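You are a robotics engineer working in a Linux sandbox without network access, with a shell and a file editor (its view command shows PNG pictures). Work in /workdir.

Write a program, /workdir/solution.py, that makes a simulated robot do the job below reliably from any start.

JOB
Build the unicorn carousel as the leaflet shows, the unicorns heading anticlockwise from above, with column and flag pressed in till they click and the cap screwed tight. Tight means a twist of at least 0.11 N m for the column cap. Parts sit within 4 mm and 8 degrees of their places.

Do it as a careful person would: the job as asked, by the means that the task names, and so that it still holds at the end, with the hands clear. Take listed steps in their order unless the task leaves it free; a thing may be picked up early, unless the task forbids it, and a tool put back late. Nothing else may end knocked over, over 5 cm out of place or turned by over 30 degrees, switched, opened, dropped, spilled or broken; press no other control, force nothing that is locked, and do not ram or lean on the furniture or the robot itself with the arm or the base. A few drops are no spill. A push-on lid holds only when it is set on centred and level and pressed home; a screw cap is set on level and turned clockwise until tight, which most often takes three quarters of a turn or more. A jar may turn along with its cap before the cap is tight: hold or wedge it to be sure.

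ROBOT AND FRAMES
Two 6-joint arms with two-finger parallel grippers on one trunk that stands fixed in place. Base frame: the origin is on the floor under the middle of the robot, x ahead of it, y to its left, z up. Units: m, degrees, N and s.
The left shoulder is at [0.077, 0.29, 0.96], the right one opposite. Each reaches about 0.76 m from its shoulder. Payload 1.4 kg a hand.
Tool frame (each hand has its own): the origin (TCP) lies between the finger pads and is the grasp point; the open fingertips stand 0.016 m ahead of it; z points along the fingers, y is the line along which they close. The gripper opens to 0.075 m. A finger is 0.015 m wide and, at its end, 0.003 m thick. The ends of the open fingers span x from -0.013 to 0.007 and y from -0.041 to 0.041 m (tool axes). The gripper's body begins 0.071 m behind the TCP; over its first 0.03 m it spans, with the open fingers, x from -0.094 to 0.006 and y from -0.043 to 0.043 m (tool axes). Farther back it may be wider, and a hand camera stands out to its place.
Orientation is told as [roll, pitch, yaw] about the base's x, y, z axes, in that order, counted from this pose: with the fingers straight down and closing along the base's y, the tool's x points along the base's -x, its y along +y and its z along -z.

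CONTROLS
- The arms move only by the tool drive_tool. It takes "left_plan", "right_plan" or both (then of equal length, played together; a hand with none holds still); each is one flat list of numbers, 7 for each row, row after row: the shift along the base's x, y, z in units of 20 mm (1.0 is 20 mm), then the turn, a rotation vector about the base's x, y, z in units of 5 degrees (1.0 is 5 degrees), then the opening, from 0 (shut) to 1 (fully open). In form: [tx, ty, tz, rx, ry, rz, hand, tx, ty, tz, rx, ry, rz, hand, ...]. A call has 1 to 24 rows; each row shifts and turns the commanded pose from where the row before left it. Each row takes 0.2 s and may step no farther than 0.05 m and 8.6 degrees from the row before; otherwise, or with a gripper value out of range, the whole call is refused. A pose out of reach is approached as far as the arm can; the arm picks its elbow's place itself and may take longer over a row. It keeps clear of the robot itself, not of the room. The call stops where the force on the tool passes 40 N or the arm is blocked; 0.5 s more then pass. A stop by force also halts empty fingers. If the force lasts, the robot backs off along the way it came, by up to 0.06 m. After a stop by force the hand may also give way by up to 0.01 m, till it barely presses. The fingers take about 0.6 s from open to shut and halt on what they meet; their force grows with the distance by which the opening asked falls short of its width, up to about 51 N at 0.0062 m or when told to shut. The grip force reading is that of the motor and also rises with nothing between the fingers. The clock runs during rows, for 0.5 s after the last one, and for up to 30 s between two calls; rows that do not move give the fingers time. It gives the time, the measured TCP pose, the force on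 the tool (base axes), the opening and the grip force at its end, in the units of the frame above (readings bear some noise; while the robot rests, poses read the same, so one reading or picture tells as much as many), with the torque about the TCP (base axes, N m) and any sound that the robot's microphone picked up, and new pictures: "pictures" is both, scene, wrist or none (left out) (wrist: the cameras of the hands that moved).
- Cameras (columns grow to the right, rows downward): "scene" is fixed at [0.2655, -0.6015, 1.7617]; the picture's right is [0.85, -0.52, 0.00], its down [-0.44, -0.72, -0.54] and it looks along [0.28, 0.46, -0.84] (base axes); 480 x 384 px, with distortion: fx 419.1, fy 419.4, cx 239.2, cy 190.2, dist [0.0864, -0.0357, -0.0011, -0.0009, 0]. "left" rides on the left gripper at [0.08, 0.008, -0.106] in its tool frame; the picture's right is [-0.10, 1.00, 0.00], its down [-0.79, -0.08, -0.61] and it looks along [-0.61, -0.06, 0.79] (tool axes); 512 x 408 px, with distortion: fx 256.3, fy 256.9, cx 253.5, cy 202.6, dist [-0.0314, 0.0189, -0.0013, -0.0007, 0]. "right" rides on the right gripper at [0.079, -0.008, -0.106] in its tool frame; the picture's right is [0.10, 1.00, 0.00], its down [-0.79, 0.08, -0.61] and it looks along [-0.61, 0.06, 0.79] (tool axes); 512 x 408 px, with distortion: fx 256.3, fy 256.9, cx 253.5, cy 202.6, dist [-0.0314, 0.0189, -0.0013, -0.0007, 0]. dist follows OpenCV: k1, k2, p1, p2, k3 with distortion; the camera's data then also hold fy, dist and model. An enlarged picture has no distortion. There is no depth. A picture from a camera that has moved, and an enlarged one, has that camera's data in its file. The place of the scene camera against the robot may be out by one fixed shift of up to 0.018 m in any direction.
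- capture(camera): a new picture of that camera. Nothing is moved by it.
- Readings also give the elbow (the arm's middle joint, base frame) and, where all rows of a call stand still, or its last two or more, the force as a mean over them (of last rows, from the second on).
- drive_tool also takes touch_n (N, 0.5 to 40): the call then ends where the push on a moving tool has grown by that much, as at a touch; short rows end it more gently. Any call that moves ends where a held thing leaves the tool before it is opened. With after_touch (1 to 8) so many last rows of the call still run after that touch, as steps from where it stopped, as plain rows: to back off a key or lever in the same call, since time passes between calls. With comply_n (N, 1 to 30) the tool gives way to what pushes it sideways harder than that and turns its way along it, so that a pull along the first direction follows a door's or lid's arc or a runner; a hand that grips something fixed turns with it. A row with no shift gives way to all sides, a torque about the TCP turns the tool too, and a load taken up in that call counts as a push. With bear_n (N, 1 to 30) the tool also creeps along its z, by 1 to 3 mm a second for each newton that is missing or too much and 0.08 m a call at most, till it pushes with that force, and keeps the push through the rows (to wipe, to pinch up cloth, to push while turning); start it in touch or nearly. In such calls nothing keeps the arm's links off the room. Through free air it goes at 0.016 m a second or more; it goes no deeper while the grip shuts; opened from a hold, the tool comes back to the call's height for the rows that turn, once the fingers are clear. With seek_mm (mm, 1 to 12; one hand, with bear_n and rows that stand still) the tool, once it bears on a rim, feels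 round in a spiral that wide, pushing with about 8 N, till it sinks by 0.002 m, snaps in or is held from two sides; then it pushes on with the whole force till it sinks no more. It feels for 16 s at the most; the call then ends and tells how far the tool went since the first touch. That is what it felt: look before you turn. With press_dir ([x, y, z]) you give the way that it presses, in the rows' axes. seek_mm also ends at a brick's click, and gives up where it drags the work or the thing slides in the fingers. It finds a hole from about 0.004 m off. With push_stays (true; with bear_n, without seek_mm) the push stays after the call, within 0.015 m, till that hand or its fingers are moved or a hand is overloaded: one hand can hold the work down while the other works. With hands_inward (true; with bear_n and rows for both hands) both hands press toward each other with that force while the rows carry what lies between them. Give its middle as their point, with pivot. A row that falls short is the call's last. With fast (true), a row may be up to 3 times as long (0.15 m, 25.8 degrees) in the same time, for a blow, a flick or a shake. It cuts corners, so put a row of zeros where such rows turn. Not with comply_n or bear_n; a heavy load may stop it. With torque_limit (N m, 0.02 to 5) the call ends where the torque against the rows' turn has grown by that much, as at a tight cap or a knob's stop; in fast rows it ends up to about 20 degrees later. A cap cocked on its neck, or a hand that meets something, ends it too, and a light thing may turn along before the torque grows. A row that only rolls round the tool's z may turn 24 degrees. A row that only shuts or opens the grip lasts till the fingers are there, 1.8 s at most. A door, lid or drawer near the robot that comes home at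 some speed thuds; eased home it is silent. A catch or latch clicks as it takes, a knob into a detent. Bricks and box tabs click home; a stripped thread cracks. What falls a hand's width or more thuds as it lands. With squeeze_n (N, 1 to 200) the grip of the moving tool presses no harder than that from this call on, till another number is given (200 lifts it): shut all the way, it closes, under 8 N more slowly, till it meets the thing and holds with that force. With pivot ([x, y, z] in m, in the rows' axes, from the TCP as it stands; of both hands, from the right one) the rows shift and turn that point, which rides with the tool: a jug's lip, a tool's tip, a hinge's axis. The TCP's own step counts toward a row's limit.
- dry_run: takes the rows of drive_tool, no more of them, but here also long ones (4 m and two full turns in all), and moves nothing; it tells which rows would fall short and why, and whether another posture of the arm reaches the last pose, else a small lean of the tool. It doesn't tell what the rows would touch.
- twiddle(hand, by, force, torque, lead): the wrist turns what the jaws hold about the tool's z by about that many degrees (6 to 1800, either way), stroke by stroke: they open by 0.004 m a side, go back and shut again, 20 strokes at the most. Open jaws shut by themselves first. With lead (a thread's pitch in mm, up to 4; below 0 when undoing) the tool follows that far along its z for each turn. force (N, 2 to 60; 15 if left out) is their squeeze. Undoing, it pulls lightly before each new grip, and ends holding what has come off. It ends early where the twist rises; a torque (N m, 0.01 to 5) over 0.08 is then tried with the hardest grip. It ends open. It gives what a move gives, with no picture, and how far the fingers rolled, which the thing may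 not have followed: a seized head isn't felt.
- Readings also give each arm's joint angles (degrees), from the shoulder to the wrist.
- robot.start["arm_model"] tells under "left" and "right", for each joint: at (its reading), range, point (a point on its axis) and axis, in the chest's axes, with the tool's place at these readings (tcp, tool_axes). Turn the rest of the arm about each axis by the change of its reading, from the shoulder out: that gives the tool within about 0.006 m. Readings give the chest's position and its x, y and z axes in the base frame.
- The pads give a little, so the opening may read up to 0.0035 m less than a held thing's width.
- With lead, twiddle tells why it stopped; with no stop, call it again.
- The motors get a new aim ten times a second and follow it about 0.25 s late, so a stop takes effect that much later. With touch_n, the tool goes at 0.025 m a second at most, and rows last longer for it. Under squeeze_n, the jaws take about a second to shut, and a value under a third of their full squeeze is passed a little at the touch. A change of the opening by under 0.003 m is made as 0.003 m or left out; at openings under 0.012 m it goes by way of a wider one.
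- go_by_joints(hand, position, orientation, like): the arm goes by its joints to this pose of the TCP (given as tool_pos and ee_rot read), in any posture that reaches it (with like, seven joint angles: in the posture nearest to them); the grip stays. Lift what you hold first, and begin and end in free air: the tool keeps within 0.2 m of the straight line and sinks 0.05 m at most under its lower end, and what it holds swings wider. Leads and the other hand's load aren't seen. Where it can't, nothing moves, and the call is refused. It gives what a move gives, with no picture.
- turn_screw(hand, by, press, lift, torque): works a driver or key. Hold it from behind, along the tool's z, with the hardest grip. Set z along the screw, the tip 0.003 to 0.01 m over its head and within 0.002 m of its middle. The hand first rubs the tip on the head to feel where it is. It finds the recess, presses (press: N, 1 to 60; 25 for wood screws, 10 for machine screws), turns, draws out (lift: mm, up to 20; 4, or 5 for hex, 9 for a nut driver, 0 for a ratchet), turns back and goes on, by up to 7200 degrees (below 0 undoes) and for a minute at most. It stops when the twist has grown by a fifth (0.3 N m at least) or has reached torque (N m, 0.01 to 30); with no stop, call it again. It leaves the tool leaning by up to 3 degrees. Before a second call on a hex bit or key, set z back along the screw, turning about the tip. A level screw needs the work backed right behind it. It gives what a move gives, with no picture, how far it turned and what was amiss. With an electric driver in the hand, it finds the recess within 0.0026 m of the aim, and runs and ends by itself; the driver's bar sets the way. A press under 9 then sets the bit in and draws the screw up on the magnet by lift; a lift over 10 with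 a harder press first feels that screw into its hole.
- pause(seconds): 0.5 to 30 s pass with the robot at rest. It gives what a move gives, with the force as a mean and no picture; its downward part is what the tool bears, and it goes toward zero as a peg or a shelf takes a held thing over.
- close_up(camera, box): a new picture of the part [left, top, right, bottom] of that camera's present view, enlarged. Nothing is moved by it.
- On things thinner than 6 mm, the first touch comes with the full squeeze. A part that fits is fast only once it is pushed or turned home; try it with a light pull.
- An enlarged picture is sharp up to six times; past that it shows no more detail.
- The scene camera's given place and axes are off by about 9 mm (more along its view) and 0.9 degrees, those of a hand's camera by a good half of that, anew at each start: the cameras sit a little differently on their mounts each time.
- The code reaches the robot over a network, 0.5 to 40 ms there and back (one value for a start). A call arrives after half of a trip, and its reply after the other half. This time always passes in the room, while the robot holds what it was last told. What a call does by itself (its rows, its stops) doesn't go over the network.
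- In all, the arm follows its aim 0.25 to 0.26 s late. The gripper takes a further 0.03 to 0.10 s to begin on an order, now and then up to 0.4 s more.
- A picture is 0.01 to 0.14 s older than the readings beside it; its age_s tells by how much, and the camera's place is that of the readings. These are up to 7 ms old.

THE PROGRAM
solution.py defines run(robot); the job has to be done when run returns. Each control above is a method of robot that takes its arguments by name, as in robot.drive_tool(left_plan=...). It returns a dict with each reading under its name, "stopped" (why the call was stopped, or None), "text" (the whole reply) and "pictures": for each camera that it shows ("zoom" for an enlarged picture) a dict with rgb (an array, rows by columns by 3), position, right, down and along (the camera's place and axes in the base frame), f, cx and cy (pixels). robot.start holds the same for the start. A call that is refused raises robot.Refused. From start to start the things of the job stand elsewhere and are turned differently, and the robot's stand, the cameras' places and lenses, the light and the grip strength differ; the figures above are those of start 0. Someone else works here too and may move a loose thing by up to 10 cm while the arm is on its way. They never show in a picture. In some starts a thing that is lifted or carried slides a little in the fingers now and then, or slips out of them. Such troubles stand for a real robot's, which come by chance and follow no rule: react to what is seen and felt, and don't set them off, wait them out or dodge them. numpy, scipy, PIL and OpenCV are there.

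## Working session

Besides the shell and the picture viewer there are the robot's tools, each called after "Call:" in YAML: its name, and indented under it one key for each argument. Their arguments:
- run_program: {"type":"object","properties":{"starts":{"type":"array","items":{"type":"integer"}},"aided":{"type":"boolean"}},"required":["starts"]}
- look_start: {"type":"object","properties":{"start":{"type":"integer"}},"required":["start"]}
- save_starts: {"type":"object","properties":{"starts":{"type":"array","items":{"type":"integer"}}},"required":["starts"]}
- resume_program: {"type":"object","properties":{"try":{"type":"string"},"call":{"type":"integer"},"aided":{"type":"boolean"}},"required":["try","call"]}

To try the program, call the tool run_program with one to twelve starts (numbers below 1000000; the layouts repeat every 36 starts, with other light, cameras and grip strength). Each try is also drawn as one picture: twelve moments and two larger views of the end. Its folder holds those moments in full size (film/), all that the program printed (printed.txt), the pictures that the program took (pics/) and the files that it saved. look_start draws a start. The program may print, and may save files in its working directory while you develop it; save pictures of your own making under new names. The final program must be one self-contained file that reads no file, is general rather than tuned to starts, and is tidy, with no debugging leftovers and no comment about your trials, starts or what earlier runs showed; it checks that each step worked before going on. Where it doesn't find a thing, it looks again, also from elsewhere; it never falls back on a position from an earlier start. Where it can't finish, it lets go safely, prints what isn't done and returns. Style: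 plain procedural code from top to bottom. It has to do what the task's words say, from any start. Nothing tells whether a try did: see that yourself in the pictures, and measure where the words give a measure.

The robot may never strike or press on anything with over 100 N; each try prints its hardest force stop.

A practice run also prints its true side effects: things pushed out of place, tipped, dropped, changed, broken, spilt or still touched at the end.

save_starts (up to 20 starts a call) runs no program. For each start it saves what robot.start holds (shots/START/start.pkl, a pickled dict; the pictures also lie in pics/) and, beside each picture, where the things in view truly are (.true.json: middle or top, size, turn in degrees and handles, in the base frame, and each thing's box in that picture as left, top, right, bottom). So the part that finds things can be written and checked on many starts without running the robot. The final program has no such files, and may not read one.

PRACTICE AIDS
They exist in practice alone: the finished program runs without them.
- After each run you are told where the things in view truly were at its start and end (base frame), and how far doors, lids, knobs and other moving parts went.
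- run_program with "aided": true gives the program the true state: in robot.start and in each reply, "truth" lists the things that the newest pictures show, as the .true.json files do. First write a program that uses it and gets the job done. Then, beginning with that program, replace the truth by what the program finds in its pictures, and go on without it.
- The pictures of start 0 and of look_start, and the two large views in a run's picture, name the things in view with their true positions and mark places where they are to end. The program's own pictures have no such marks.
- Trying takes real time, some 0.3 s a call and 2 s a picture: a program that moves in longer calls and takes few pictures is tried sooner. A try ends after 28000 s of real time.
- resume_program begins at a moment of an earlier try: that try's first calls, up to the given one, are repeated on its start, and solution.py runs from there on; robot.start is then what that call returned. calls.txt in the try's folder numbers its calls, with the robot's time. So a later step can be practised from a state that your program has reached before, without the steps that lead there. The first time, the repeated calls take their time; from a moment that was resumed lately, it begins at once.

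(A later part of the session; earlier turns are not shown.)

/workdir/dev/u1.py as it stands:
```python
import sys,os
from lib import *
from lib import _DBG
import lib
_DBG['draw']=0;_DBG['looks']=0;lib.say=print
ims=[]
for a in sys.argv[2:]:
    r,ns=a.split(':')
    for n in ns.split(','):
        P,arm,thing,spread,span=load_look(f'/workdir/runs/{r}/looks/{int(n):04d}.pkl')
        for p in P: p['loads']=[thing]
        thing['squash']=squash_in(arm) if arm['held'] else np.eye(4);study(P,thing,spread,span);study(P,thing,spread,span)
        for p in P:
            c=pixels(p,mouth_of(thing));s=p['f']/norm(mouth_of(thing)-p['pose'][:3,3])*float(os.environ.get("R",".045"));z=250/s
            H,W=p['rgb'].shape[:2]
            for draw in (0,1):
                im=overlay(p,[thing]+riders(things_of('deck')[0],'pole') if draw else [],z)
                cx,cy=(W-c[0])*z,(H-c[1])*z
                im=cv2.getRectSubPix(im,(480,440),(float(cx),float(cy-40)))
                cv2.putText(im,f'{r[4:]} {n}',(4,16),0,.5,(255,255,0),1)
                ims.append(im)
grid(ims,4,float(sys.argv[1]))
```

View /tmp/b.png

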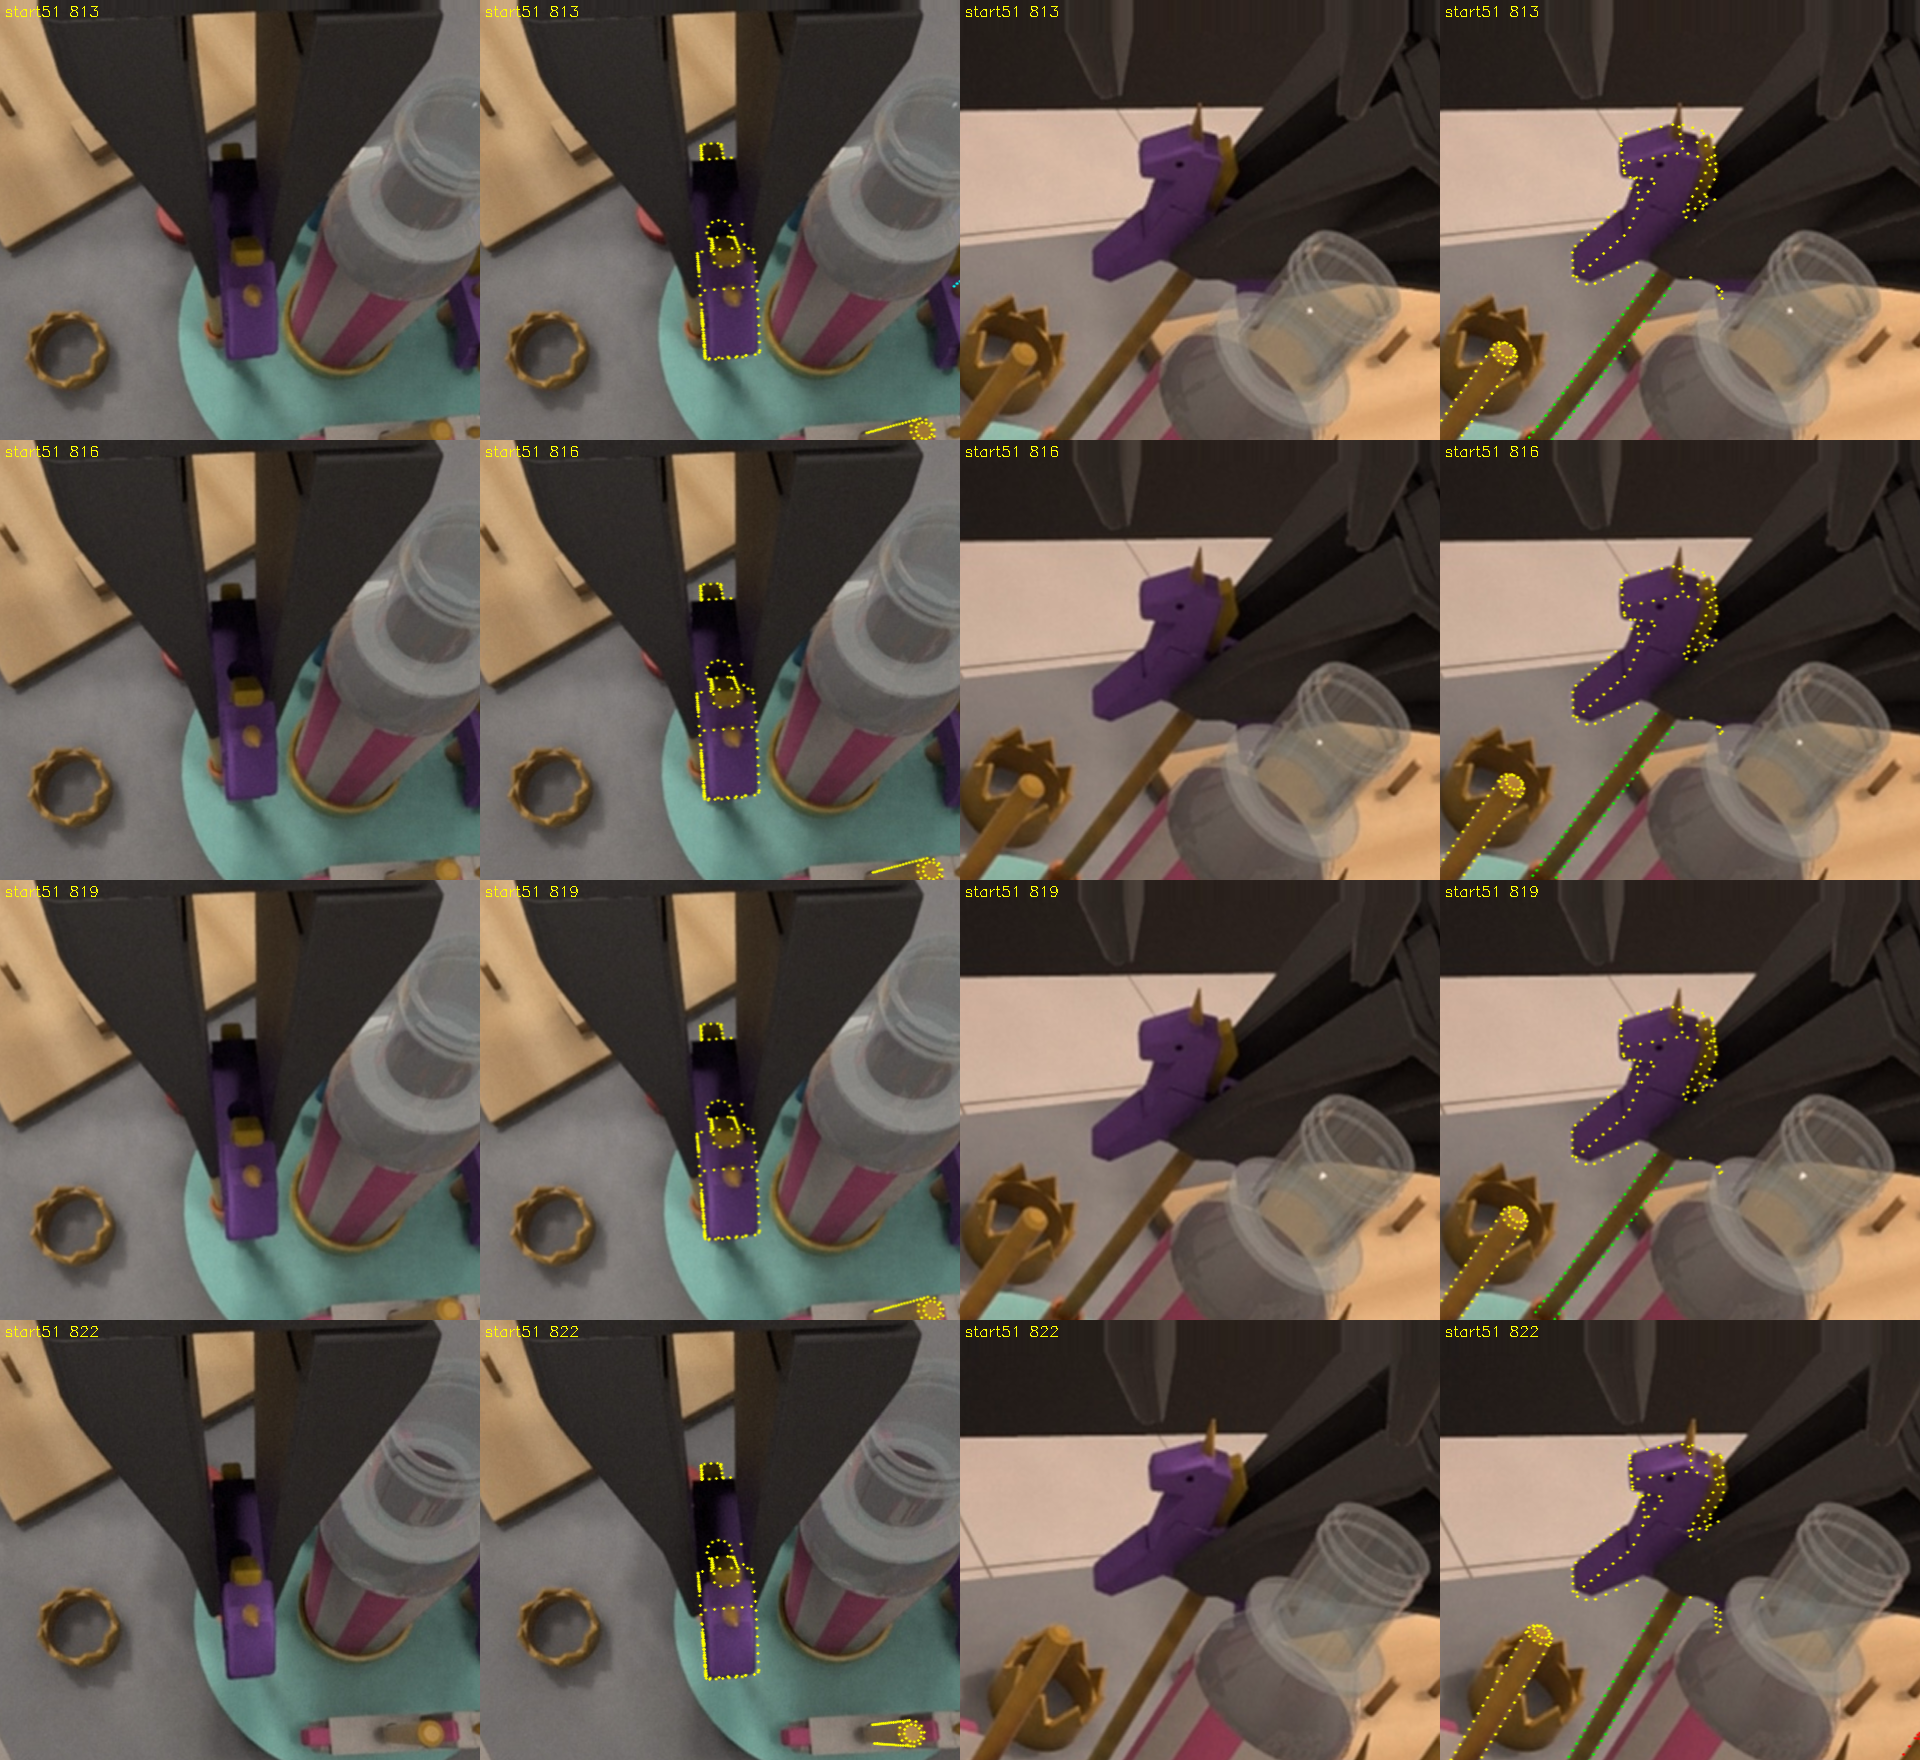

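View /tmp/a.png

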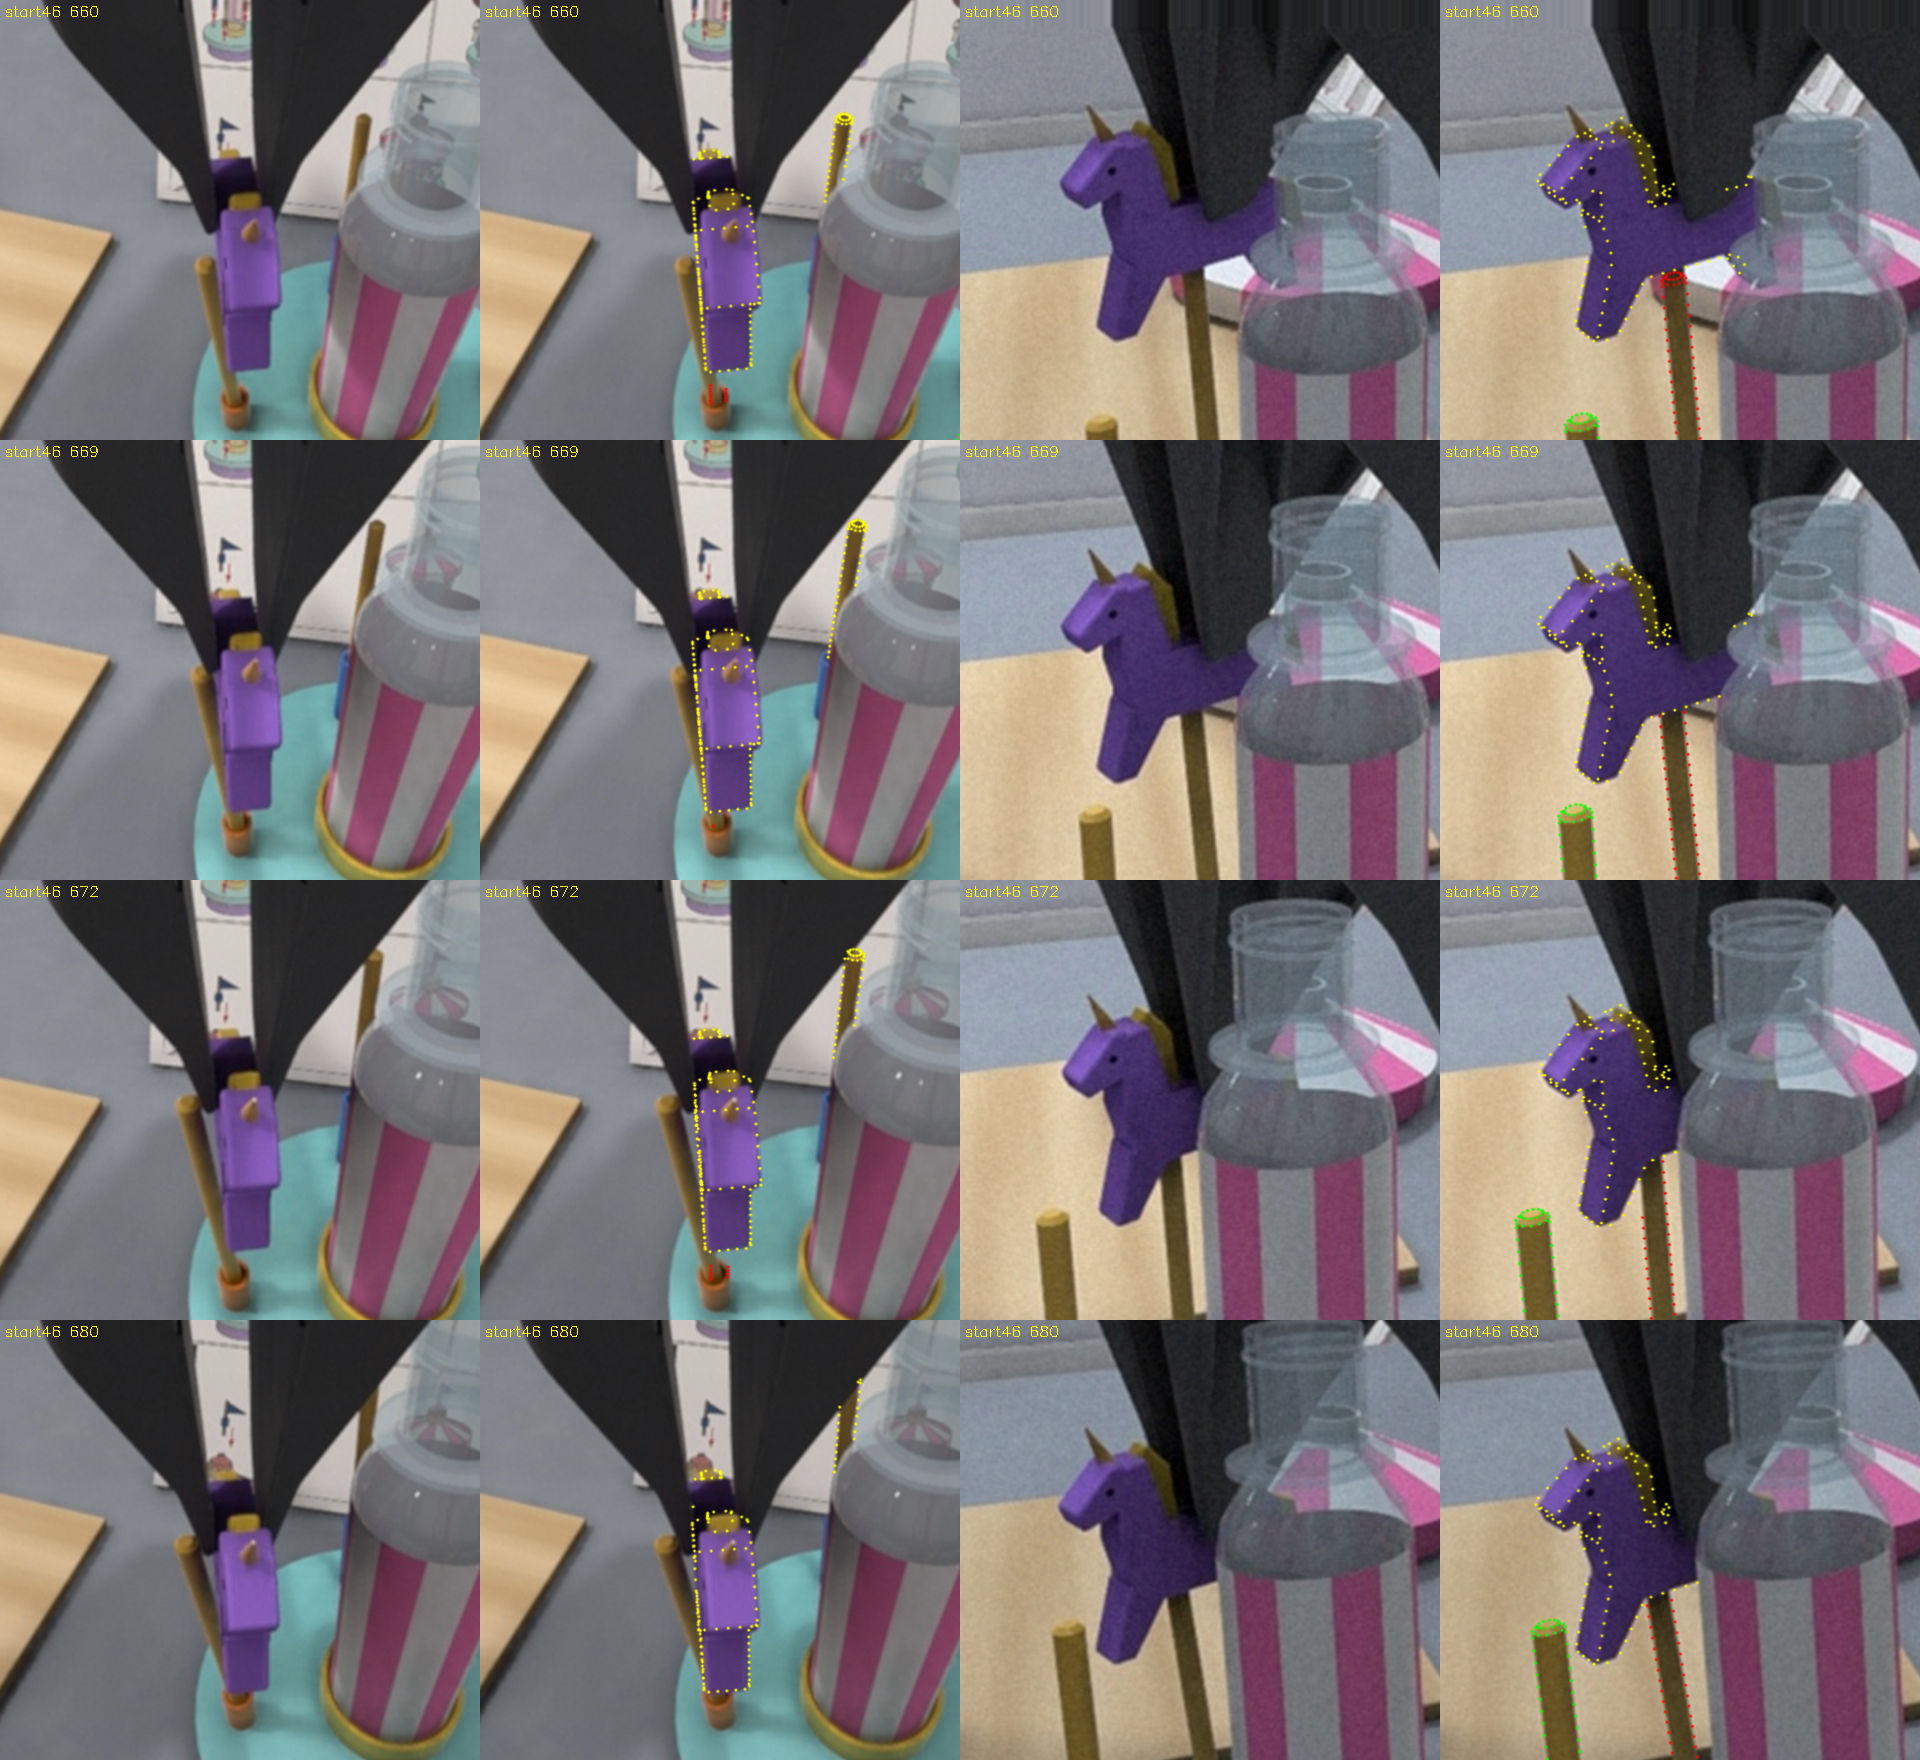

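```bash
cd /workdir && cat src/45_parts.py; ./lg 071_start46 'zzz' 170 660 686
```

```text
HOLES = [(56, 0), (0, 56), (-56, 0), (0, -56)]
RACK_HOLES = [(-61, y) for y in (-75, -25, 25, 75)]
UNICORN_PEGS = [(-95, y) for y in (-50, 0, 50, 100)]
BOARD = 8.5
COAT = np.r_[lattice((-16, -5, 6, 17), (-3, 3), (18, 29)), [(-23, 0, 4), (22, 0, 4), (27, 0, 42)]]
HAIR = [(-26, 0, 25), (-28, 0, 18), (9, 0, 44), (12, 0, 50)]
SLAB = plank((-140, -135, 0), (140, 135, BOARD))


def straw_shape(length, colour):
    return joined(
        lathe([(3.3, 1), (4.4, 0), (5.9, 0), (5.9, length), (4.4, length), (3.3, length - 1),
               (3.3, 1, 0)]),
        rod(6, 0, length), balls((0, 0, 6), (0, 0, length - 6), 6.5),
        painted(colour, *[circle(4, z, 4) for z in np.linspace(2, length - 2, 4)]), rests=(0, 90))


def unicorn_shape(*paints):
    blocks = [[(-21, 13.5), (21, 13.5), (21, 32), (-21, 32)],
              [(-27, 0), (-22.3, 0), (-11, 16.5), (-22.9, 20)],
              [(20.1, 0), (25.4, 0), (20.3, 21), (10.7, 16)],
              [(10.3, 31), (22.4, 31), (22.3, 44), (20.5, 50.5), (12.6, 51.3)],
              [(18.5, 41.4), (30.1, 37.4), (32.6, 40.9), (20.7, 50.6)]]
    return joined(
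        prism([(-27, 0), (-22.3, 0), (-13, 13.5), (12.2, 13.5), (20.1, 0), (25.4, 0), (20.3, 21),
               (22.4, 31), (22.3, 40.1), (30.1, 37.4), (32.6, 40.9), (20.7, 50.6), (12.6, 51.3),
               (10.3, 32), (-21, 32), (-21, 21), (-22.9, 20)], 5.85, parts=["lines"]),
        *[prism(corners, 5.85, parts=["blocks"]) for corners in blocks],
        prism([(6.4, 31.8), (9.5, 32), (16.1, 51.1), (13.5, 54.3), (7.1, 45.3)], 2.5),
        prism([(-30.8, 14.2), (-26.9, 12.6), (-21.1, 23.1), (-21.1, 31.3), (-28, 28.5)], 2.8),
        lathe([(4, 32, 0), (3.2, 32)], hides=False),
        box((-31, -6, 0), (25, 6, 32)), box((6, -6, 32), (33, 6, 60)),
        balls((-25, 0, 23), (16, 0, 23), 8), balls((-22, 0, 6), (-22, 0, 6), 7),
        balls((21, 0, 6), (21, 0, 6), 7), balls((15, 0, 40), (25, 0, 48), 9),
        *paints, rests=(0, 90, -90))


SHAPES = {
    "base": joined(
        lathe([(0, 0), (62, 0), (62, 17.6), (58, 21.7), (3.9, 21.7), (3.9, 44.6), (2.7, 46),
               (0, 46)]),
        rod(62, 0, 22), rod(4, 22, 46), painted("purple", circle(58, 4), circle(55, 20)),
        rests=[0], level=True),
    "disc": joined(
        lathe([(4.2, 1.4), (5.6, 0), (24.7, 0), (24.7, 10), (5.6, 10), (4.2, 8.6), (4.2, 1.4, 0)]),
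        rod(25, 0, 10), hoop(20, 5, 5.5), painted("white", circle(22, 10), circle(13, 10, 6)),
        surround=circle(40, 0), rests=[0]),
    "deck": joined(
        lathe([(4.3, 0, 0), (75, 0), (75, 15), (25.5, 15), (25.5, 31), (23.45, 31), (22.25, 29.8),
               (22.25, 15, 0), (4.3, 15), (4.3, 0, 0)]),
        *[lathe([(4, 15, 0), (3.1, 15)], hole, hides=False) for hole in HOLES],
        rod(75, 0, 15), rod(25.5, 15, 31), hoop(67.5, 7.5, 8), hoop(40, 7.5, 8),
        painted("teal", circle(72, 3), circle(72, 13)), rests=[0]),
    "hole": joined(lathe([(4, 15, 0), (3.1, 15)], hides=False), rod(4, 3, 15)),
    "column": joined(
        lathe([(0, 0), (21, 0, 0), (22.1, 3.9), (22.1, 108.8), (17.7, 121, 0), (13.5, 128, 0),
               (16.7, 129.6), (12.9, 130, 0), (12.9, 159), (0, 159)]),
        rod(22.2, 0, 115), rod(18, 115, 131), rod(13.5, 131, 159),
        balls((0, 0, 22), (0, 0, 105), 23), hoop(17, 5, 5), balls((0, 0, 130), (0, 0, 146), 15),
        painted("pink", *[circle(19, z, 8) for z in (7, 40, 73, 106)]),
        rests=(0, 90), yaws=(0, 180)),
    "pole": joined(
        lathe([(0, 0), (2, 0), (3, 1, 0), (3, 123), (2, 124), (0, 124)]), rod(3, 0, 124),
        balls((0, 0, 3), (0, 0, 121), 3.5),
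        *[painted(colour, lattice([0], [0], range(2, 124, 12))) for colour in ("brass", "gold")],
        rests=[90], lies=(90, 0)),
    "short straw": straw_shape(19.4, "orange"),
    "long straw": straw_shape(40, "blue"),
    "purple unicorn": unicorn_shape(painted("purple", COAT)),
    "white unicorn": unicorn_shape(painted("pink", HAIR), painted("white", COAT)),
    "fallen unicorn": unicorn_shape(),
    "canopy": joined(
        lathe([(80, 0), (80, 17.7), (23.5, 44), (16.3, 45.8), (16.3, 56), (13.8, 56),
               (13.8, 40, 0)]),
        rod(80, 0, 22), rod(68, 22, 28), rod(55, 28, 34), rod(42, 34, 40), rod(29, 40, 45),
        rod(16.3, 45, 56), hoop(72, 9, 9), hoop(45, 24, 9),
        painted("pink", circle(76, 15, 15), circle(50, 30, 9)), rests=(0, 180)),
    "cap": joined(
        lathe([(13.5, 0), (16.1, 0), (16.1, 12.1, 0), (15.3, 12.9), (5.95, 12.9), (5.95, 22.8),
               (3.9, 22.8), (2.57, 21.5), (2.57, 10, 0)]),
        rod(16.1, 0, 13), rod(6, 13, 23), hoop(10, 6.5, 6.5), balls((0, 0, 17), (0, 0, 17), 7),
        painted("red", circle(14, 2, 8), circle(14, 11, 8), circle(4, 21, 4)),
        rests=(0, 90, 150), yaws=(0, 180)),
    "crown": joined(
        lathe([(17, 1.2), (18.2, 0, 0), (19.55, 0), (19.55, 15, 0), (17, 15), (17, 1.2, 0)]),
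        *[prism([(-6.7, 15), (6.7, 15), (0, 24.7)], 1, turn(Z, 45 * DEG * k) @ shift(y=18.3 * MM))
          for k in range(8)],
        rod(19.6, 0, 25), hoop(13, 7, 7), hoop(13, 18, 7),
        painted("brass", circle(18, 3), circle(18, 13)),
        rests=(0, 90, 180), yaws=(0, 11, 22, 34, 180)),
    "flag": joined(
        lathe([(0, 0), (1.4, 0), (2.5, 1, 0), (2.5, 16, 0), (3.9, 16), (6, 18), (6, 28.2),
               (3.9, 30.1), (2.5, 30.1, 0), (2.5, 58), (0, 58)]),
        prism([(2, 38.1), (33.9, 47.2), (2, 56.1)], 0.7),
        rod(2.5, 0, 58), rod(6, 16, 30),
        box((2, -1, 38), (18, 1, 56)), box((18, -1, 43), (34, 1, 52)),
        balls((0, 0, 3), (0, 0, 55), 3), balls((0, 0, 23), (0, 0, 23), 7),
        balls((8, 0, 47), (29, 0, 47), 4),
        painted("blue", circle(4, 19, 4), circle(4, 27, 4),
                [(6, 0, 42), (6, 0, 52), (12, 0, 47), (19, 0, 47), (26, 0, 47)]),
        painted("wood", lattice([0], [0], (3, 8, 13, 34, 45, 55))), rests=(95, -95)),
    "board": joined(
        SLAB, painted("wood", square(128, BOARD)), surround=square(152, 0),
        rests=[0], yaws=(0, 90), level=True),
    "pole board": joined(
        SLAB, plank((-74, -90, BOARD), (-48, 90, 26.7)),
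        *[rod(3, BOARD, 17, (-111, y)) for _, y in RACK_HOLES], level=True),
    "unicorn board": joined(
        SLAB, plank((-68, -113, BOARD), (-42, -87, 20)),
        *[rod(3, BOARD, 30, peg) for peg in UNICORN_PEGS],
        painted("purple", [(x + along, y, 34) for x, y in UNICORN_PEGS for along in (-15, 0, 15)]),
        level=True),
    "leaflet": joined(
        plank((-210, -1, 0), (210, 1, 305)),
        painted("white", lattice(range(-200, 201, 50), [0], (8, 100, 190, 298))),
        surround=lattice(range(-200, 201, 50), [-15], [-10]), rests=[-30], level=True,
        area=((0.15, -0.2), (0.5, 0.2))),
    "stand": joined(box((-200, -500, 0), (175, 500, 905)), rod(45, 893, 975, (60, 300)),
                    rod(45, 893, 975, (60, -300))),
    "walls": joined(box((-800, -900, -700), (700, -710, 900)),
                    box((-800, 850, -700), (700, 950, 900)),
                    box((240, -900, 420), (700, 900, 900))),
    "carousel": joined(rod(80, 0, 165), rod(22, 165, 225)),
    "unknown": joined(box((160, -900, 700), (1200, 900, 880)),
                      box((680, -330, 700), (1200, 330, 1020))),
}

# How each part is held: its width, the stretch of its axis that the pads may take, the squeeze
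# in N and, unless it is round, the directions from which the hand may come.
HOLDS = {"disc": (49.4, 0, 10, 20),
         "deck": (51, 16, 31, 40),
         "column": (44.2, 45, 105, 20),
         "pole": (6, 35, 122, 15),
         "short straw": (11.8, 0, 19.4, 2),
         "long straw": (11.8, 0, 40, 2),
         "purple unicorn": (11.7, 14, 32, 1.5, (0, 180)),
         "white unicorn": (11.7, 14, 32, 1.5, (0, 180)),
         "fallen unicorn": (62, 12, 26, 3, (90, 270)),
         "canopy": (32.6, 46, 56, 1),
         "cap": (32.2, 0, 12, 6),
         "crown": (39.1, 0, 15, 4),
         "flag": (12, 18, 28, 30)}
WEIGHTS = {"deck": 2.0, "column": 0.7, "canopy": 0.6}
REVERSIBLE = ("disc", "pole", "short straw", "long straw")
CLICKING = ("column", "flag")
STRAWS, UNICORNS = ("short straw", "long straw"), ("purple unicorn", "white unicorn")
THIN = ("column", "canopy", "cap", "crown")

# How each part goes on its carrier: the heights in the carrier's frame at which it is seated, is
# let go, meets the carrier and is clear of it; the height of the place on the part that meets it;
# and the forces with which it is pushed home, one after another.
Fit = namedtuple("Fit", "seated released meets clear mouth forces")
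FITS = {"disc": Fit(21.7, 21.7, 46, 46, 0, (1, 2, 3)),
        "deck": Fit(31.1, 31.1, 46, 46, 0, (2, 4, 6)),
        "column": Fit(18, 18, 33, 34, 0, (19, 21, 24, 27)),
        "pole": Fit(3, 3, 15, 15, 0, (0.8, 1.2)),
        "short straw": Fit(12, 111, 124, 124, 0, ()),
        "long straw": Fit(12, 104, 124, 124, 0, ()),
        "purple unicorn": Fit(17.9, 85.5, 110.5, 124, 13.5, ()),
        "white unicorn": Fit(38.5, 85.5, 110.5, 124, 13.5, ()),
        "canopy": Fit(91.3, 119, 119, 159, 40, ()),
        "cap": Fit(155.5, 155.5, 159, 159, 0, (0, 0.5, 1)),
        "crown": Fit(135.2, 140, 162.9, 173, 0, (0.5, 1, 2)),
        "flag": Fit(13, 13, 22.8, 22.8, 0, (8, 12, 16, 20, 25))}

ANCHORS = ("base", "deck", "column", "canopy", "cap")
# By how many mm and degrees parts may stand off their seats.
LOOSENESS = {"deck": ((0.3, 0.3, 0.6), (1.2, 1.2, 3)), "pole": (0.4, (0.5, 0.5, 0.1)),
             "canopy": (0.5, 0.7), "cap": ((0.3, 0.3, 1.5), 0.5),
             "purple unicorn": (0.4, (2, 2, 5)), "white unicorn": (0.4, (2, 2, 5))}
[660|1408]   axle 0.72 0.85 [364 379] base [ 0.  -0.1  0.8][ 0.01  0.01 -0.  ] cam [ 0.8 -1.2 -1.7][ 0.31  0.15 -0.17] deck [0.11 0.08]
[660|1408]   spin found 2 [438. 423. 392. 112.]
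[660|1408] look purple unicorn [0.73 0.68] [142 112] [-0.1  0.1  0.1][-0.22 -0.06 -0.01]
[660|1408]   poles 0.87[-0.1 -0.1] 0.83[-0.1  0.3] 0.69[-1.3  3.2] 0.74[0.3 0.3]
[660|1408] aim 3 [-0.6  0.8 -1.5][-1.09 -0.8  -0.34]
[661|1412] plunge -0.8 [ 0.    0.71 -0.05 -0.   -0.03  0.  ] [-0.7  -0.1   1.2   0.    0.05 -0.07]
[663|1412]   axle 0.74 0.86 [372 377] base [ 0.  -0.1  0.9][ 0.01  0.01 -0.  ] cam [ 0.9 -1.  -1.6][ 0.33  0.13 -0.21] deck [0.12 0.07]
[663|1412]   spin found 2 [429. 423. 382. 112.]
[663|1412] look purple unicorn [0.7  0.68] [142 111] [ 0.  -0.1 -0. ][-0.12  0.   -0.24]
[663|1412]   poles 0.88[-0.1 -0.1] 0.84[-0.1  0.2] 0.79[-1.   3.1] 0.73[0.2 0.4]
[663|1412] engage [-0.31  1.36 -0.82] aimed [ 0.7 -0.4] landed [ 1.2 -0.7]
[664|1416] plunge -1.6 [ 0.    0.16 -0.07  0.07 -0.    0.  ] [-1.7   1.3   0.8   0.    0.08  0.  ]
[666|1416]   axle 0.74 0.86 [374 379] base [-0.1  0.   0.8][ 0.01  0.   -0.  ] cam [ 0.9 -1.  -1.7][ 0.33  0.16 -0.21] deck [0.13 0.1 ]
[666|1416]   spin found 2 [435. 428. 388. 113.]
[666|1416] look purple unicorn [0.7  0.66] [142 111] [-0.1  0.   0. ][0.02 0.02 0.04]
[666|1416]   poles 0.88[-0.1 -0.1] 0.85[-0.1  0.2] 0.82[-0.7  3. ] 0.73[0.2 0.3]
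[666|1416] engage [ 0.19  1.85 -1.5 ] aimed [ 0.7 -0.4] landed [ 1.3 -1.4]
[667|1421] lower 0.0 -4.8 [ 1.4  0.5 -4.7][0.19 0.73 0.11] [ 7.   -5.3   1.8   0.08  0.05  0.07]
[669|1421]   axle 0.74 0.85 [381 388] base [0.  0.3 0.8][-0.01  0.01  0.  ] cam [ 1.  -0.8 -1.9][ 0.29  0.14 -0.2 ] deck [0.14 0.09]
[669|1421]   spin found -2 [444. 439. 394. 119.]
[669|1421] look purple unicorn [0.73 0.62] [137 106] [0.  0.  0.1][-0.16 -0.16  0.28]
[669|1421]   poles 0.88[-0.1 -0.1] 0.83[-0.1  0.4] 0.80[-1.8  3.7] 0.76[0.2 0.4]
[669|1421] engage [ -3.48  -1.59 -11.58]
[670|1426] lower 0.0 2.4 [ 3.7 -0.3  2.8][-0.36 -0.35  0.08] [ 2.6  -2.3   2.1   0.01  0.08  0.01]
[672|1426]   axle 0.68 0.76 [382 405] base [-0.7 -0.   1.1][-0.09 -0.04 -0.  ] cam [ 1.  -1.1 -0.7][ 0.16  0.36 -0.21] deck [-1.43  0.1 ]
[672|1426]   spin found 2 [444. 435. 393. 119.]
[672|1426] look purple unicorn [0.78 0.66] [135  95] [ 0.2 -0.1 -0.2][ 0.51 -0.07  0.07]
[672|1426]   poles 0.88[-0.1 -0.7] 0.86[-0.8  0.2] 0.75[-3.4  2.8] 0.71[0.4 0.6]
[672|1426] thread [-3.79  5.05  3.83]
[676|1432]   axle 0.69 0.79 [372 401] base [ 0.  -0.3  2.1][-0.18 -0.04  0.  ] cam [ 0.6 -1.2 -1. ][ 0.21  0.28 -0.2 ] deck [-3.24 -0.14]
[676|1432] look purple unicorn [0.67 0.69] [135  97] [-0.2 -0.   0.2][-0.37  0.11 -0.3 ]
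[676|1432]   poles 0.88[-0.2 -1. ] 0.81[-1.4  0.2] 0.80[-2.4  3.9] 0.77[0.9 1. ]
[676|1432] thread [0.14 2.78 0.96]
[680|1441]   axle 0.68 0.70 [374 397] base [0.6 0.5 2.3][-0.29 -0.05 -0.  ] cam [-0.1 -0.2 -0.3][-0.01 -0.19  0.03] deck [-4.43 -0.42]
[680|1441]   axle 0.41 0.38 [376 390] base [0.4 1.2 1.4][-0.15 -0.02  0.  ] cam [-0.3 -1.2  0. ][-0.04 -0.04 -0.03] deck [-1.52 -0.33]
[680|1441] look purple unicorn [0.67 0.68] [135  98] [ 0.1 -0.   0.1][ 0.06 -0.25  0.2 ]
[680|1441]   poles 0.88[-0.1 -1.3] 0.86[-2.1  0.2] 0.80[-1.4  4.5] 0.79[0.7 1.4]
[680|1441] thread [2.18 3.02 2.82]
[686|1453]   axle 0.13 0.24 [423 414] base [3.3 3.1 2.8][-0.16  0.17 -0.  ] cam [0.6 0.2 1.4][ 0.29  0.2  -0.07] deck [0.  0.1]
[686|1453]   axle 0.15 0.25 [399 393] base [ 0.  -0.6 -0.1][0.04 0.04 0.  ] cam [-0.  -0.3 -0.9][-0.23 -0.05 -0.01] deck [0.24 0.53]
[686|1453]   axle 0.17 0.22 [442 424] base [-0.1  6.5  0. ][-0.07  0.07  0.  ] cam [-0.2  0.8  0.1][ 0.06 -0.11  0.1 ] deck [0.35 1.21]
[686|1453]   axle 0.13 0.23 [397 390] base [-1.9 -4.2 -1.4][ 0.35 -0.19 -0.  ] cam [-0.8  1.4 -0.2][0.15 0.01 0.19] deck [ 1.98 -2.03]
[686|1453]   axle 0.20 0.26 [428 414] base [6.5 6.1 0.6][-0.02  0.03 -0.  ] cam [1.2 0.6 0.7][ 0.18 -0.14 -0.16] deck [ 0.08 -0.27]
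[686|1453]   axle 0.20 0.24 [419 423] base [6.  1.5 2.8][-0.04  0.11  0.  ] cam [ 2.3  1.7 -1.4][ 0.14 -0.23 -0.31] deck [-0.24  1.57]
[686|1453]   axle 0.17 0.21 [437 414] base [-4.9 10.3 -0.4][-0.04 -0.06  0.  ] cam [0.6 0.9 0.6][ 0.14 -0.03 -0.07] deck [-0.44 -0.68]
[686|1453]   colours 0.67 0.26 0.22
[686|1453] look purple unicorn [0.34 0.31] [114  58] [1.5 0.4 0.8][ 2.57 -1.9  -1.48]
[686|1453]   poles 0.26[-4.3  1.4] 0.16[0.7 3.3] 0.37[2.7 3.8] 0.19[2.2 1.3]
[686|1453] ON share 0.31 colours 0.35 of 0.32 [1.5 0.4 0.8][ 2.57 -1.9  -1.48]
[686|1453]   axle 0.13 0.24 [416 433] base [4.1 1.7 1.9][-0.08  0.24 -0.  ] cam [ 0.7 -0.8  2. ][ 0.07  0.13 -0.17] deck [0.06 0.56]
[686|1453]   axle 0.14 0.26 [393 399] base [-0.1  0.1 -0.9][ 0.02  0.05 -0.  ] cam [-0.3 -1.3 -0.2][-0.32 -0.08 -0.02] deck [0.54 0.75]
[686|1453]   axle 0.13 0.20 [431 417] base [-2.2  8.4 -0.4][-0.11 -0.21  0.  ] cam [ 0.8  1.8 -0.7][ 0.12 -0.06 -0.06] deck [-0.6  -2.81]
[686|1453]   axle 0.14 0.19 [398 393] base [-0.1 -0.9 -0.4][0.13 0.02 0.  ] cam [-0.2 -0.3 -0.4][-0.12 -0.05  0.02] deck [1.46 0.17]
[686|1453]   axle 0.16 0.20 [432 438] base [-4.6 10.  -0.1][-0.08 -0.05  0.  ] cam [0.6 0.9 0.8][ 0.3  -0.06 -0.07] deck [-0.4  -0.35]
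[686|1453]   axle 0.17 0.21 [425 448] base [-5.3 10.2 -0.6][-0.05 -0.04 -0.  ] cam [0.6 0.9 0.7][ 0.31 -0.07  0.  ] deck [-0.39 -0.28]
[686|1453]   axle 0.25 0.26 [449 377] base [21.  -1.7  3. ][0.01 0.06 0.  ] cam [ 0.4  2.9 -2.7][0.18 0.27 0.11] deck [0.15 0.36]
[686|1453]   colours 0.67 0.28 0.25
[686|1453] look purple unicorn [0.4 0.4] [99 65] [-0.3 -1.4  3.4][ 1.35 -1.64 -0.18]
[686|1453]   poles 0.21[-4.2  1.9] 0.19[1.4 4. ] 0.40[2.8 4. ] 0.23[2.7 1.8]
[686|1453] ON share 0.38 colours 0.50 of 0.32 [-0.5 -0.9  9.4][ 1.35 -1.64 -0.18]
[686|1453]   axle 0.14 0.24 [415 424] base [3.  4.  1.6][-0.15  0.18  0.  ] cam [0.8 1.  1.5][ 0.39  0.19 -0.07] deck [0.69 0.41]
[686|1453]   axle 0.13 0.26 [389 407] base [-0.2 -0.7 -0.3][ 0.02  0.02 -0.  ] cam [-0.4  0.1 -0.6][-0.02 -0.    0.07] deck [-0.09  0.53]
[686|1453]   axle 0.15 0.18 [417 447] base [-6.6  6.2 -1. ][-0.11 -0.12  0.  ] cam [-0.3  1.1 -0.5][ 0.01 -0.21  0.11] deck [-0.72 -0.43]
[686|1453]   axle 0.18 0.24 [391 424] base [ 0.3  0.7 -0.6][-0.09  0.01  0.  ] cam [ 0.5 -0.6  0.3][-0.03 -0.05 -0.14] deck [-1.05  0.16]
[686|1453]   axle 0.17 0.26 [415 439] base [7.6 2.3 1.4][ 0.    0.07 -0.  ] cam [ 1.1  2.  -0.6][ 0.29 -0.09 -0.05] deck [0.34 0.38]
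[686|1453]   axle 0.15 0.21 [427 440] base [-5.1  8.1  0.6][-0.02 -0.03 -0.  ] cam [1.2 0.9 1.2][ 0.4  -0.   -0.16] deck [ 0.13 -0.24]
[686|1453]   axle 0.14 0.21 [418 434] base [-7.9  8.5 -1. ][-0.02 -0.04 -0.  ] cam [-0.6  1.   0.7][0.2  0.02 0.17] deck [-0.1  -0.31]
[686|1453]   colours 0.67 0.26 0.25
[686|1453] look purple unicorn [0.25 0.35] [173  55] [ 1.6  0.  -2.3][0.08 2.11 0.59]
[686|1453]   poles 0.22[-4.6  1.5] 0.18[1.6 3.4] 0.43[2.8 4. ] 0.24[3.2 1.7]
[686|1453] ON share 0.26 colours 0.08 of 0.32 [ -9.7   2.1 105.1][0.08 2.11 0.59]
[686|1453] TIPPED share 0.32 colours 0.14 [-3.27  1.18 -6.55] 28.89
[686|1453] MISHAP the purple unicorn is not in its place
```

```bash
cd /workdir && R=0.07 ./py u1.py 0.8 071_start46:640,643,648 071_start51:780,796,802 | grep -v axle; ./lg 071_start51 'axle|settled|look|engage|aim|plunge' 170 731 808;  ./lg 071_start46 'axle|settled|look|engage|aim|plunge' 170 620 660
```

```text
look purple unicorn [0.74 0.61] [143 122] [-0.7 -1.2 -8.8][-0.16 -0.31 -0.62]
  poles 0.83[-0.1 -0.1] 0.81[-0.1  0.2] 0.77[2.4 1.3] 0.80[0.2 0.2]
look purple unicorn [0.76 0.69] [143 121] [ 0.2  0.  -0.3][ 0.04 -0.14 -0.04]
  poles 0.84[-0.1 -0. ] 0.81[-0.   0.3] 0.72[1.4 1.8] 0.81[0.3 0.2]
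  spin found 3 [502. 493. 447. 154.]
look purple unicorn [0.63 0.67] [143 137] [ 0.2 -0.1 -0.2][-0.36 -0.4   0.37]
  poles 0.88[-0.1 -0. ] 0.83[-0.   0.2] 0.81[2.9 1.1] 0.81[0.2 0.2]
  spin found -2 [514. 490. 441. 162.]
look purple unicorn [0.63 0.71] [143 137] [-0.1 -0.   0. ][-0.01  0.03  0.01]
  poles 0.88[-0.1 -0.1] 0.83[0.  0.3] 0.81[2.9 1. ] 0.80[0.3 0.1]
  spin found 3 [479. 459. 429. 107.]
look purple unicorn [0.71 0.66] [143 124] [ 0.1  0.1 -0.2][ 0.26  0.03 -0.21]
  poles 0.88[-0.1 -0. ] 0.83[-0.   0.3] 0.73[-2.2  3.4] 0.81[0.2 0.2]
look purple unicorn [0.73 0.65] [143 122] [-0.  0. -0.][ 0.09  0.06 -0.07]
  poles 0.89[-0.2 -0.1] 0.83[-0.   0.3] 0.70[-2.4  3.6] 0.81[0.3 0.3]
look purple unicorn [0.69 0.58] [153 144] [-0.1 -0.8  0.4][-1.08 -0.    0.21]
  poles 0.85[ 0.1 -0.1] 0.85[0.  0.7] 0.83[0.  0.1] 0.81[-0.2  0. ]
look purple unicorn [0.7 0.6] [153 143] [ 0.1  0.1 -0.1][ 0.05 -0.06 -0.02]
  poles 0.85[ 0.2 -0. ] 0.86[-0.   0.7] 0.81[0.2 0.4] 0.80[-0.1  0. ]
look purple unicorn [0.74 0.57] [164 138] [-0.1 -0.1 -0.1][-0.35  0.3   0.05]
  poles 0.57[-4.1  2.6] 0.83[-0.3  0.6] 0.81[0.2 0.3] 0.76[-0.2 -0.4]
look purple unicorn [0.74 0.57] [164 138] [ 0.   0.  -0.1][-0.   -0.01 -0.01]
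  poles 0.58[-4.3  2.8] 0.84[-0.2  0.4] 0.81[0.2 0.2] 0.75[-0.2 -0.4]
look purple unicorn [0.79 0.62] [163 107] [0.1 0.2 0.3][ 0.2 -0.1 -0.1]
  poles 0.79[-3.8  2.4] 0.88[-0.4  0.6] 0.76[-0.1 -0.1] 0.78[-0.1 -0.4]
look purple unicorn [0.77 0.6 ] [164 108] [ 0.   0.1 -0. ][ 0.12 -0.03 -0.  ]
  poles 0.79[-3.6  2.3] 0.88[-0.4  0.6] 0.76[-0.1 -0.2] 0.78[-0.1 -0.5]
[731|1664]   poles 0.66[-3.8  2.3] 0.87[-0.6  0.7] 0.82[0.1 0.3] 0.83[-0.1 -0.4]
[734|1668]   poles 0.58[-3.2  2. ] 0.86[-0.6  0.8] 0.88[0.2 0.5] 0.82[-0.3 -0.3]
[741|1681]   poles 0.81[-3.   1.7] 0.90[-0.7  0.7] 0.78[0.2 0.4] 0.78[-0.3 -0.3]
[744|1686]   spin found 2 [262. 257. 254.  68.]
[744|1686]   poles 0.80[-3.3  0.5] 0.91[-2.   1.1] 0.74[-0.2  2.2] 0.76[-0.2 -0.9]
[747|1690]   spin found 2 [279. 278. 269. 129.]
[747|1690]   poles 0.72[-3.6  1.8] 0.87[-0.2  0.4] 0.77[-0.1 -0.3] 0.84[-0.2 -0.5]
[750|1696]   poles 0.53[-3.2  1.9] 0.85[-0.2  0.6] 0.87[0.1 0. ] 0.83[-0.2 -0.3]
[754|1702]   poles 0.78[-3.2  1.8] 0.90[-0.3  0.6] 0.84[0.3 0.2] 0.80[-0.3 -0.4]
[757|1706]   poles 0.82[-3.4  0.9] 0.90[-1.6  0.6] 0.76[-0.  3.] 0.79[-0.1 -0.9]
[760|1711]   poles 0.71[-3.6  2.2] 0.88[0.  0.8] 0.74[-0.  0.] 0.81[-0.2 -0.2]
[763|1717]   poles 0.51[-3.6  2.6] 0.87[0.  0.7] 0.86[0.1 0.3] 0.80[-0.2 -0.2]
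[768|1727]   poles 0.78[-3.3  2.1] 0.90[-0.1  0.5] 0.77[-0.2 -0.2] 0.77[-0.2 -0.4]
[771|1730]   poles 0.79[-3.4  2.2] 0.90[-0.   0.5] 0.82[-0.1 -0.1] 0.85[-0.1 -0.4]
[774|1734]   poles 0.79[-3.2  0.7] 0.90[-1.2  0.6] 0.79[-0.2  0.4] 0.83[-0.2 -0.9]
[777|1739]   poles 0.71[-2.9  1.9] 0.90[0.  0.5] 0.81[-0.3 -0.2] 0.83[-0.1 -0.1]
[780|1743]   poles 0.48[-3.7  2.4] 0.85[-0.1  0.8] 0.85[0.2 0.3] 0.82[-0.2 -0. ]
[784|1751]   spin found 2 [294. 282. 263.  94.]
[784|1751]   poles 0.79[-3.9  2.3] 0.90[-0.1  0.6] 0.72[-0.3 -0.5] 0.80[-0.2 -0.1]
[787|1755]   poles 0.81[-3.9  1.9] 0.90[-0.3  0.5] 0.75[-0.3 -0.3] 0.83[-0.2 -0.6]
[790|1760]   spin found 2 [307. 301. 277. 103.]
[790|1760]   poles 0.79[-4.   1.7] 0.89[-0.3  0.5] 0.73[-0.4 -0.5] 0.84[-0.2 -0.4]
[790|1760] in hand 0.45 -> 0.68 [2.3 4.3 3.9][ 6.23 -3.45 -0.11]
[793|1765]   poles 0.71[-3.7  2.3] 0.90[-0.2  0.5] 0.81[ 0. -0.] 0.82[-0.1 -0.4]
[796|1770]   poles 0.55[-4.   2.6] 0.84[-0.2  0.6] 0.81[0.1 0.2] 0.78[-0.1 -0.3]
[802|1781]   poles 0.79[-3.8  2.4] 0.90[-0.3  0.5] 0.75[-0.  -0.1] 0.78[-0.1 -0.3]
[808|1792]   poles 0.81[-4.   2.5] 0.91[-0.4  0.5] 0.75[-0.1 -0.1] 0.80[-0.1 -0.4]
[620|1316]   poles 0.87[-0.1  0. ] 0.91[ 0.6 -1.4] 0.81[2.7 1.2] 0.78[0.1 0.3]
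[620|1316] thread [-1.9  -0.97 -3.32]
[623|1321]   poles 0.85[-0.1  0. ] 0.92[-0.  -0.1] 0.82[2.7 1.2] 0.78[0.1 0.3]
[623|1321] thread [ 0.02  0.29 -2.  ]
[624|1324] EVENT right ['heard: thud']
[627|1326]   spin found -2 [480. 479. 419. 155.]
[627|1326]   poles 0.83[-0.1 -0.1] 0.86[-0.   0.1] 0.83[2.6 1. ] 0.79[ 0.7 -0.1]
[627|1326] ON share 0.65 colours 0.91 of 0.89 [-0.3  0.1 -0.6][-0.87  0.41 -0.08]
[627|1326] saved w11
[627|1326] saved s07
[627|1326] choose purple unicorn 3.3 0.0
[627|1326] PUT purple unicorn real 1052
[627|1326] plan purple unicorn left 3.2
[631|1350] gap -0.1
[631|1350] take purple unicorn left share 0.83 colours 0.85 [0.3 0.4 0.8][-0.52  0.27 -0.14]
[633|1358]   squashed 10.5
[635|1361]   width 11.8 2.4 [-0.9  0.4 -0.8][ 0.12  0.13 -0.2 ]
[638|1373] watch seen 0.92 1.00 across 0.89 [ -55.2 -302.7  133.1]
[638|1373] left [-28.86  37.8   61.65  73.84  -7.29 -46.61]
[640|1373]   spin found 2 [422. 422. 399.  15.]
[640|1373]   poles 0.84[-0.1  0.1] 0.82[-0.   0.2] 0.73[1.5 1.9] 0.81[0.2 0.2]
[643|1378]   spin found 3 [504. 493. 447. 155.]
[643|1378]   poles 0.87[-0.1 -0.1] 0.83[-0.   0.2] 0.83[2.9 1. ] 0.81[0.3 0.2]
[648|1386]   spin found 2 [487. 460. 420. 153.]
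[648|1386]   poles 0.89[-0.1 -0. ] 0.83[-0.1  0.2] 0.71[-2.4  3.7] 0.81[0.2 0.2]
[653|1394]   spin found -2 [450. 444. 399. 156.]
[653|1394]   poles 0.86[-0.1  0. ] 0.82[-0.1  0.2] 0.78[-1.8  3.5] 0.72[0.2 0.4]
[660|1408]   spin found 2 [438. 423. 392. 112.]
[660|1408]   poles 0.87[-0.1 -0.1] 0.83[-0.1  0.3] 0.69[-1.3  3.2] 0.74[0.3 0.3]
```

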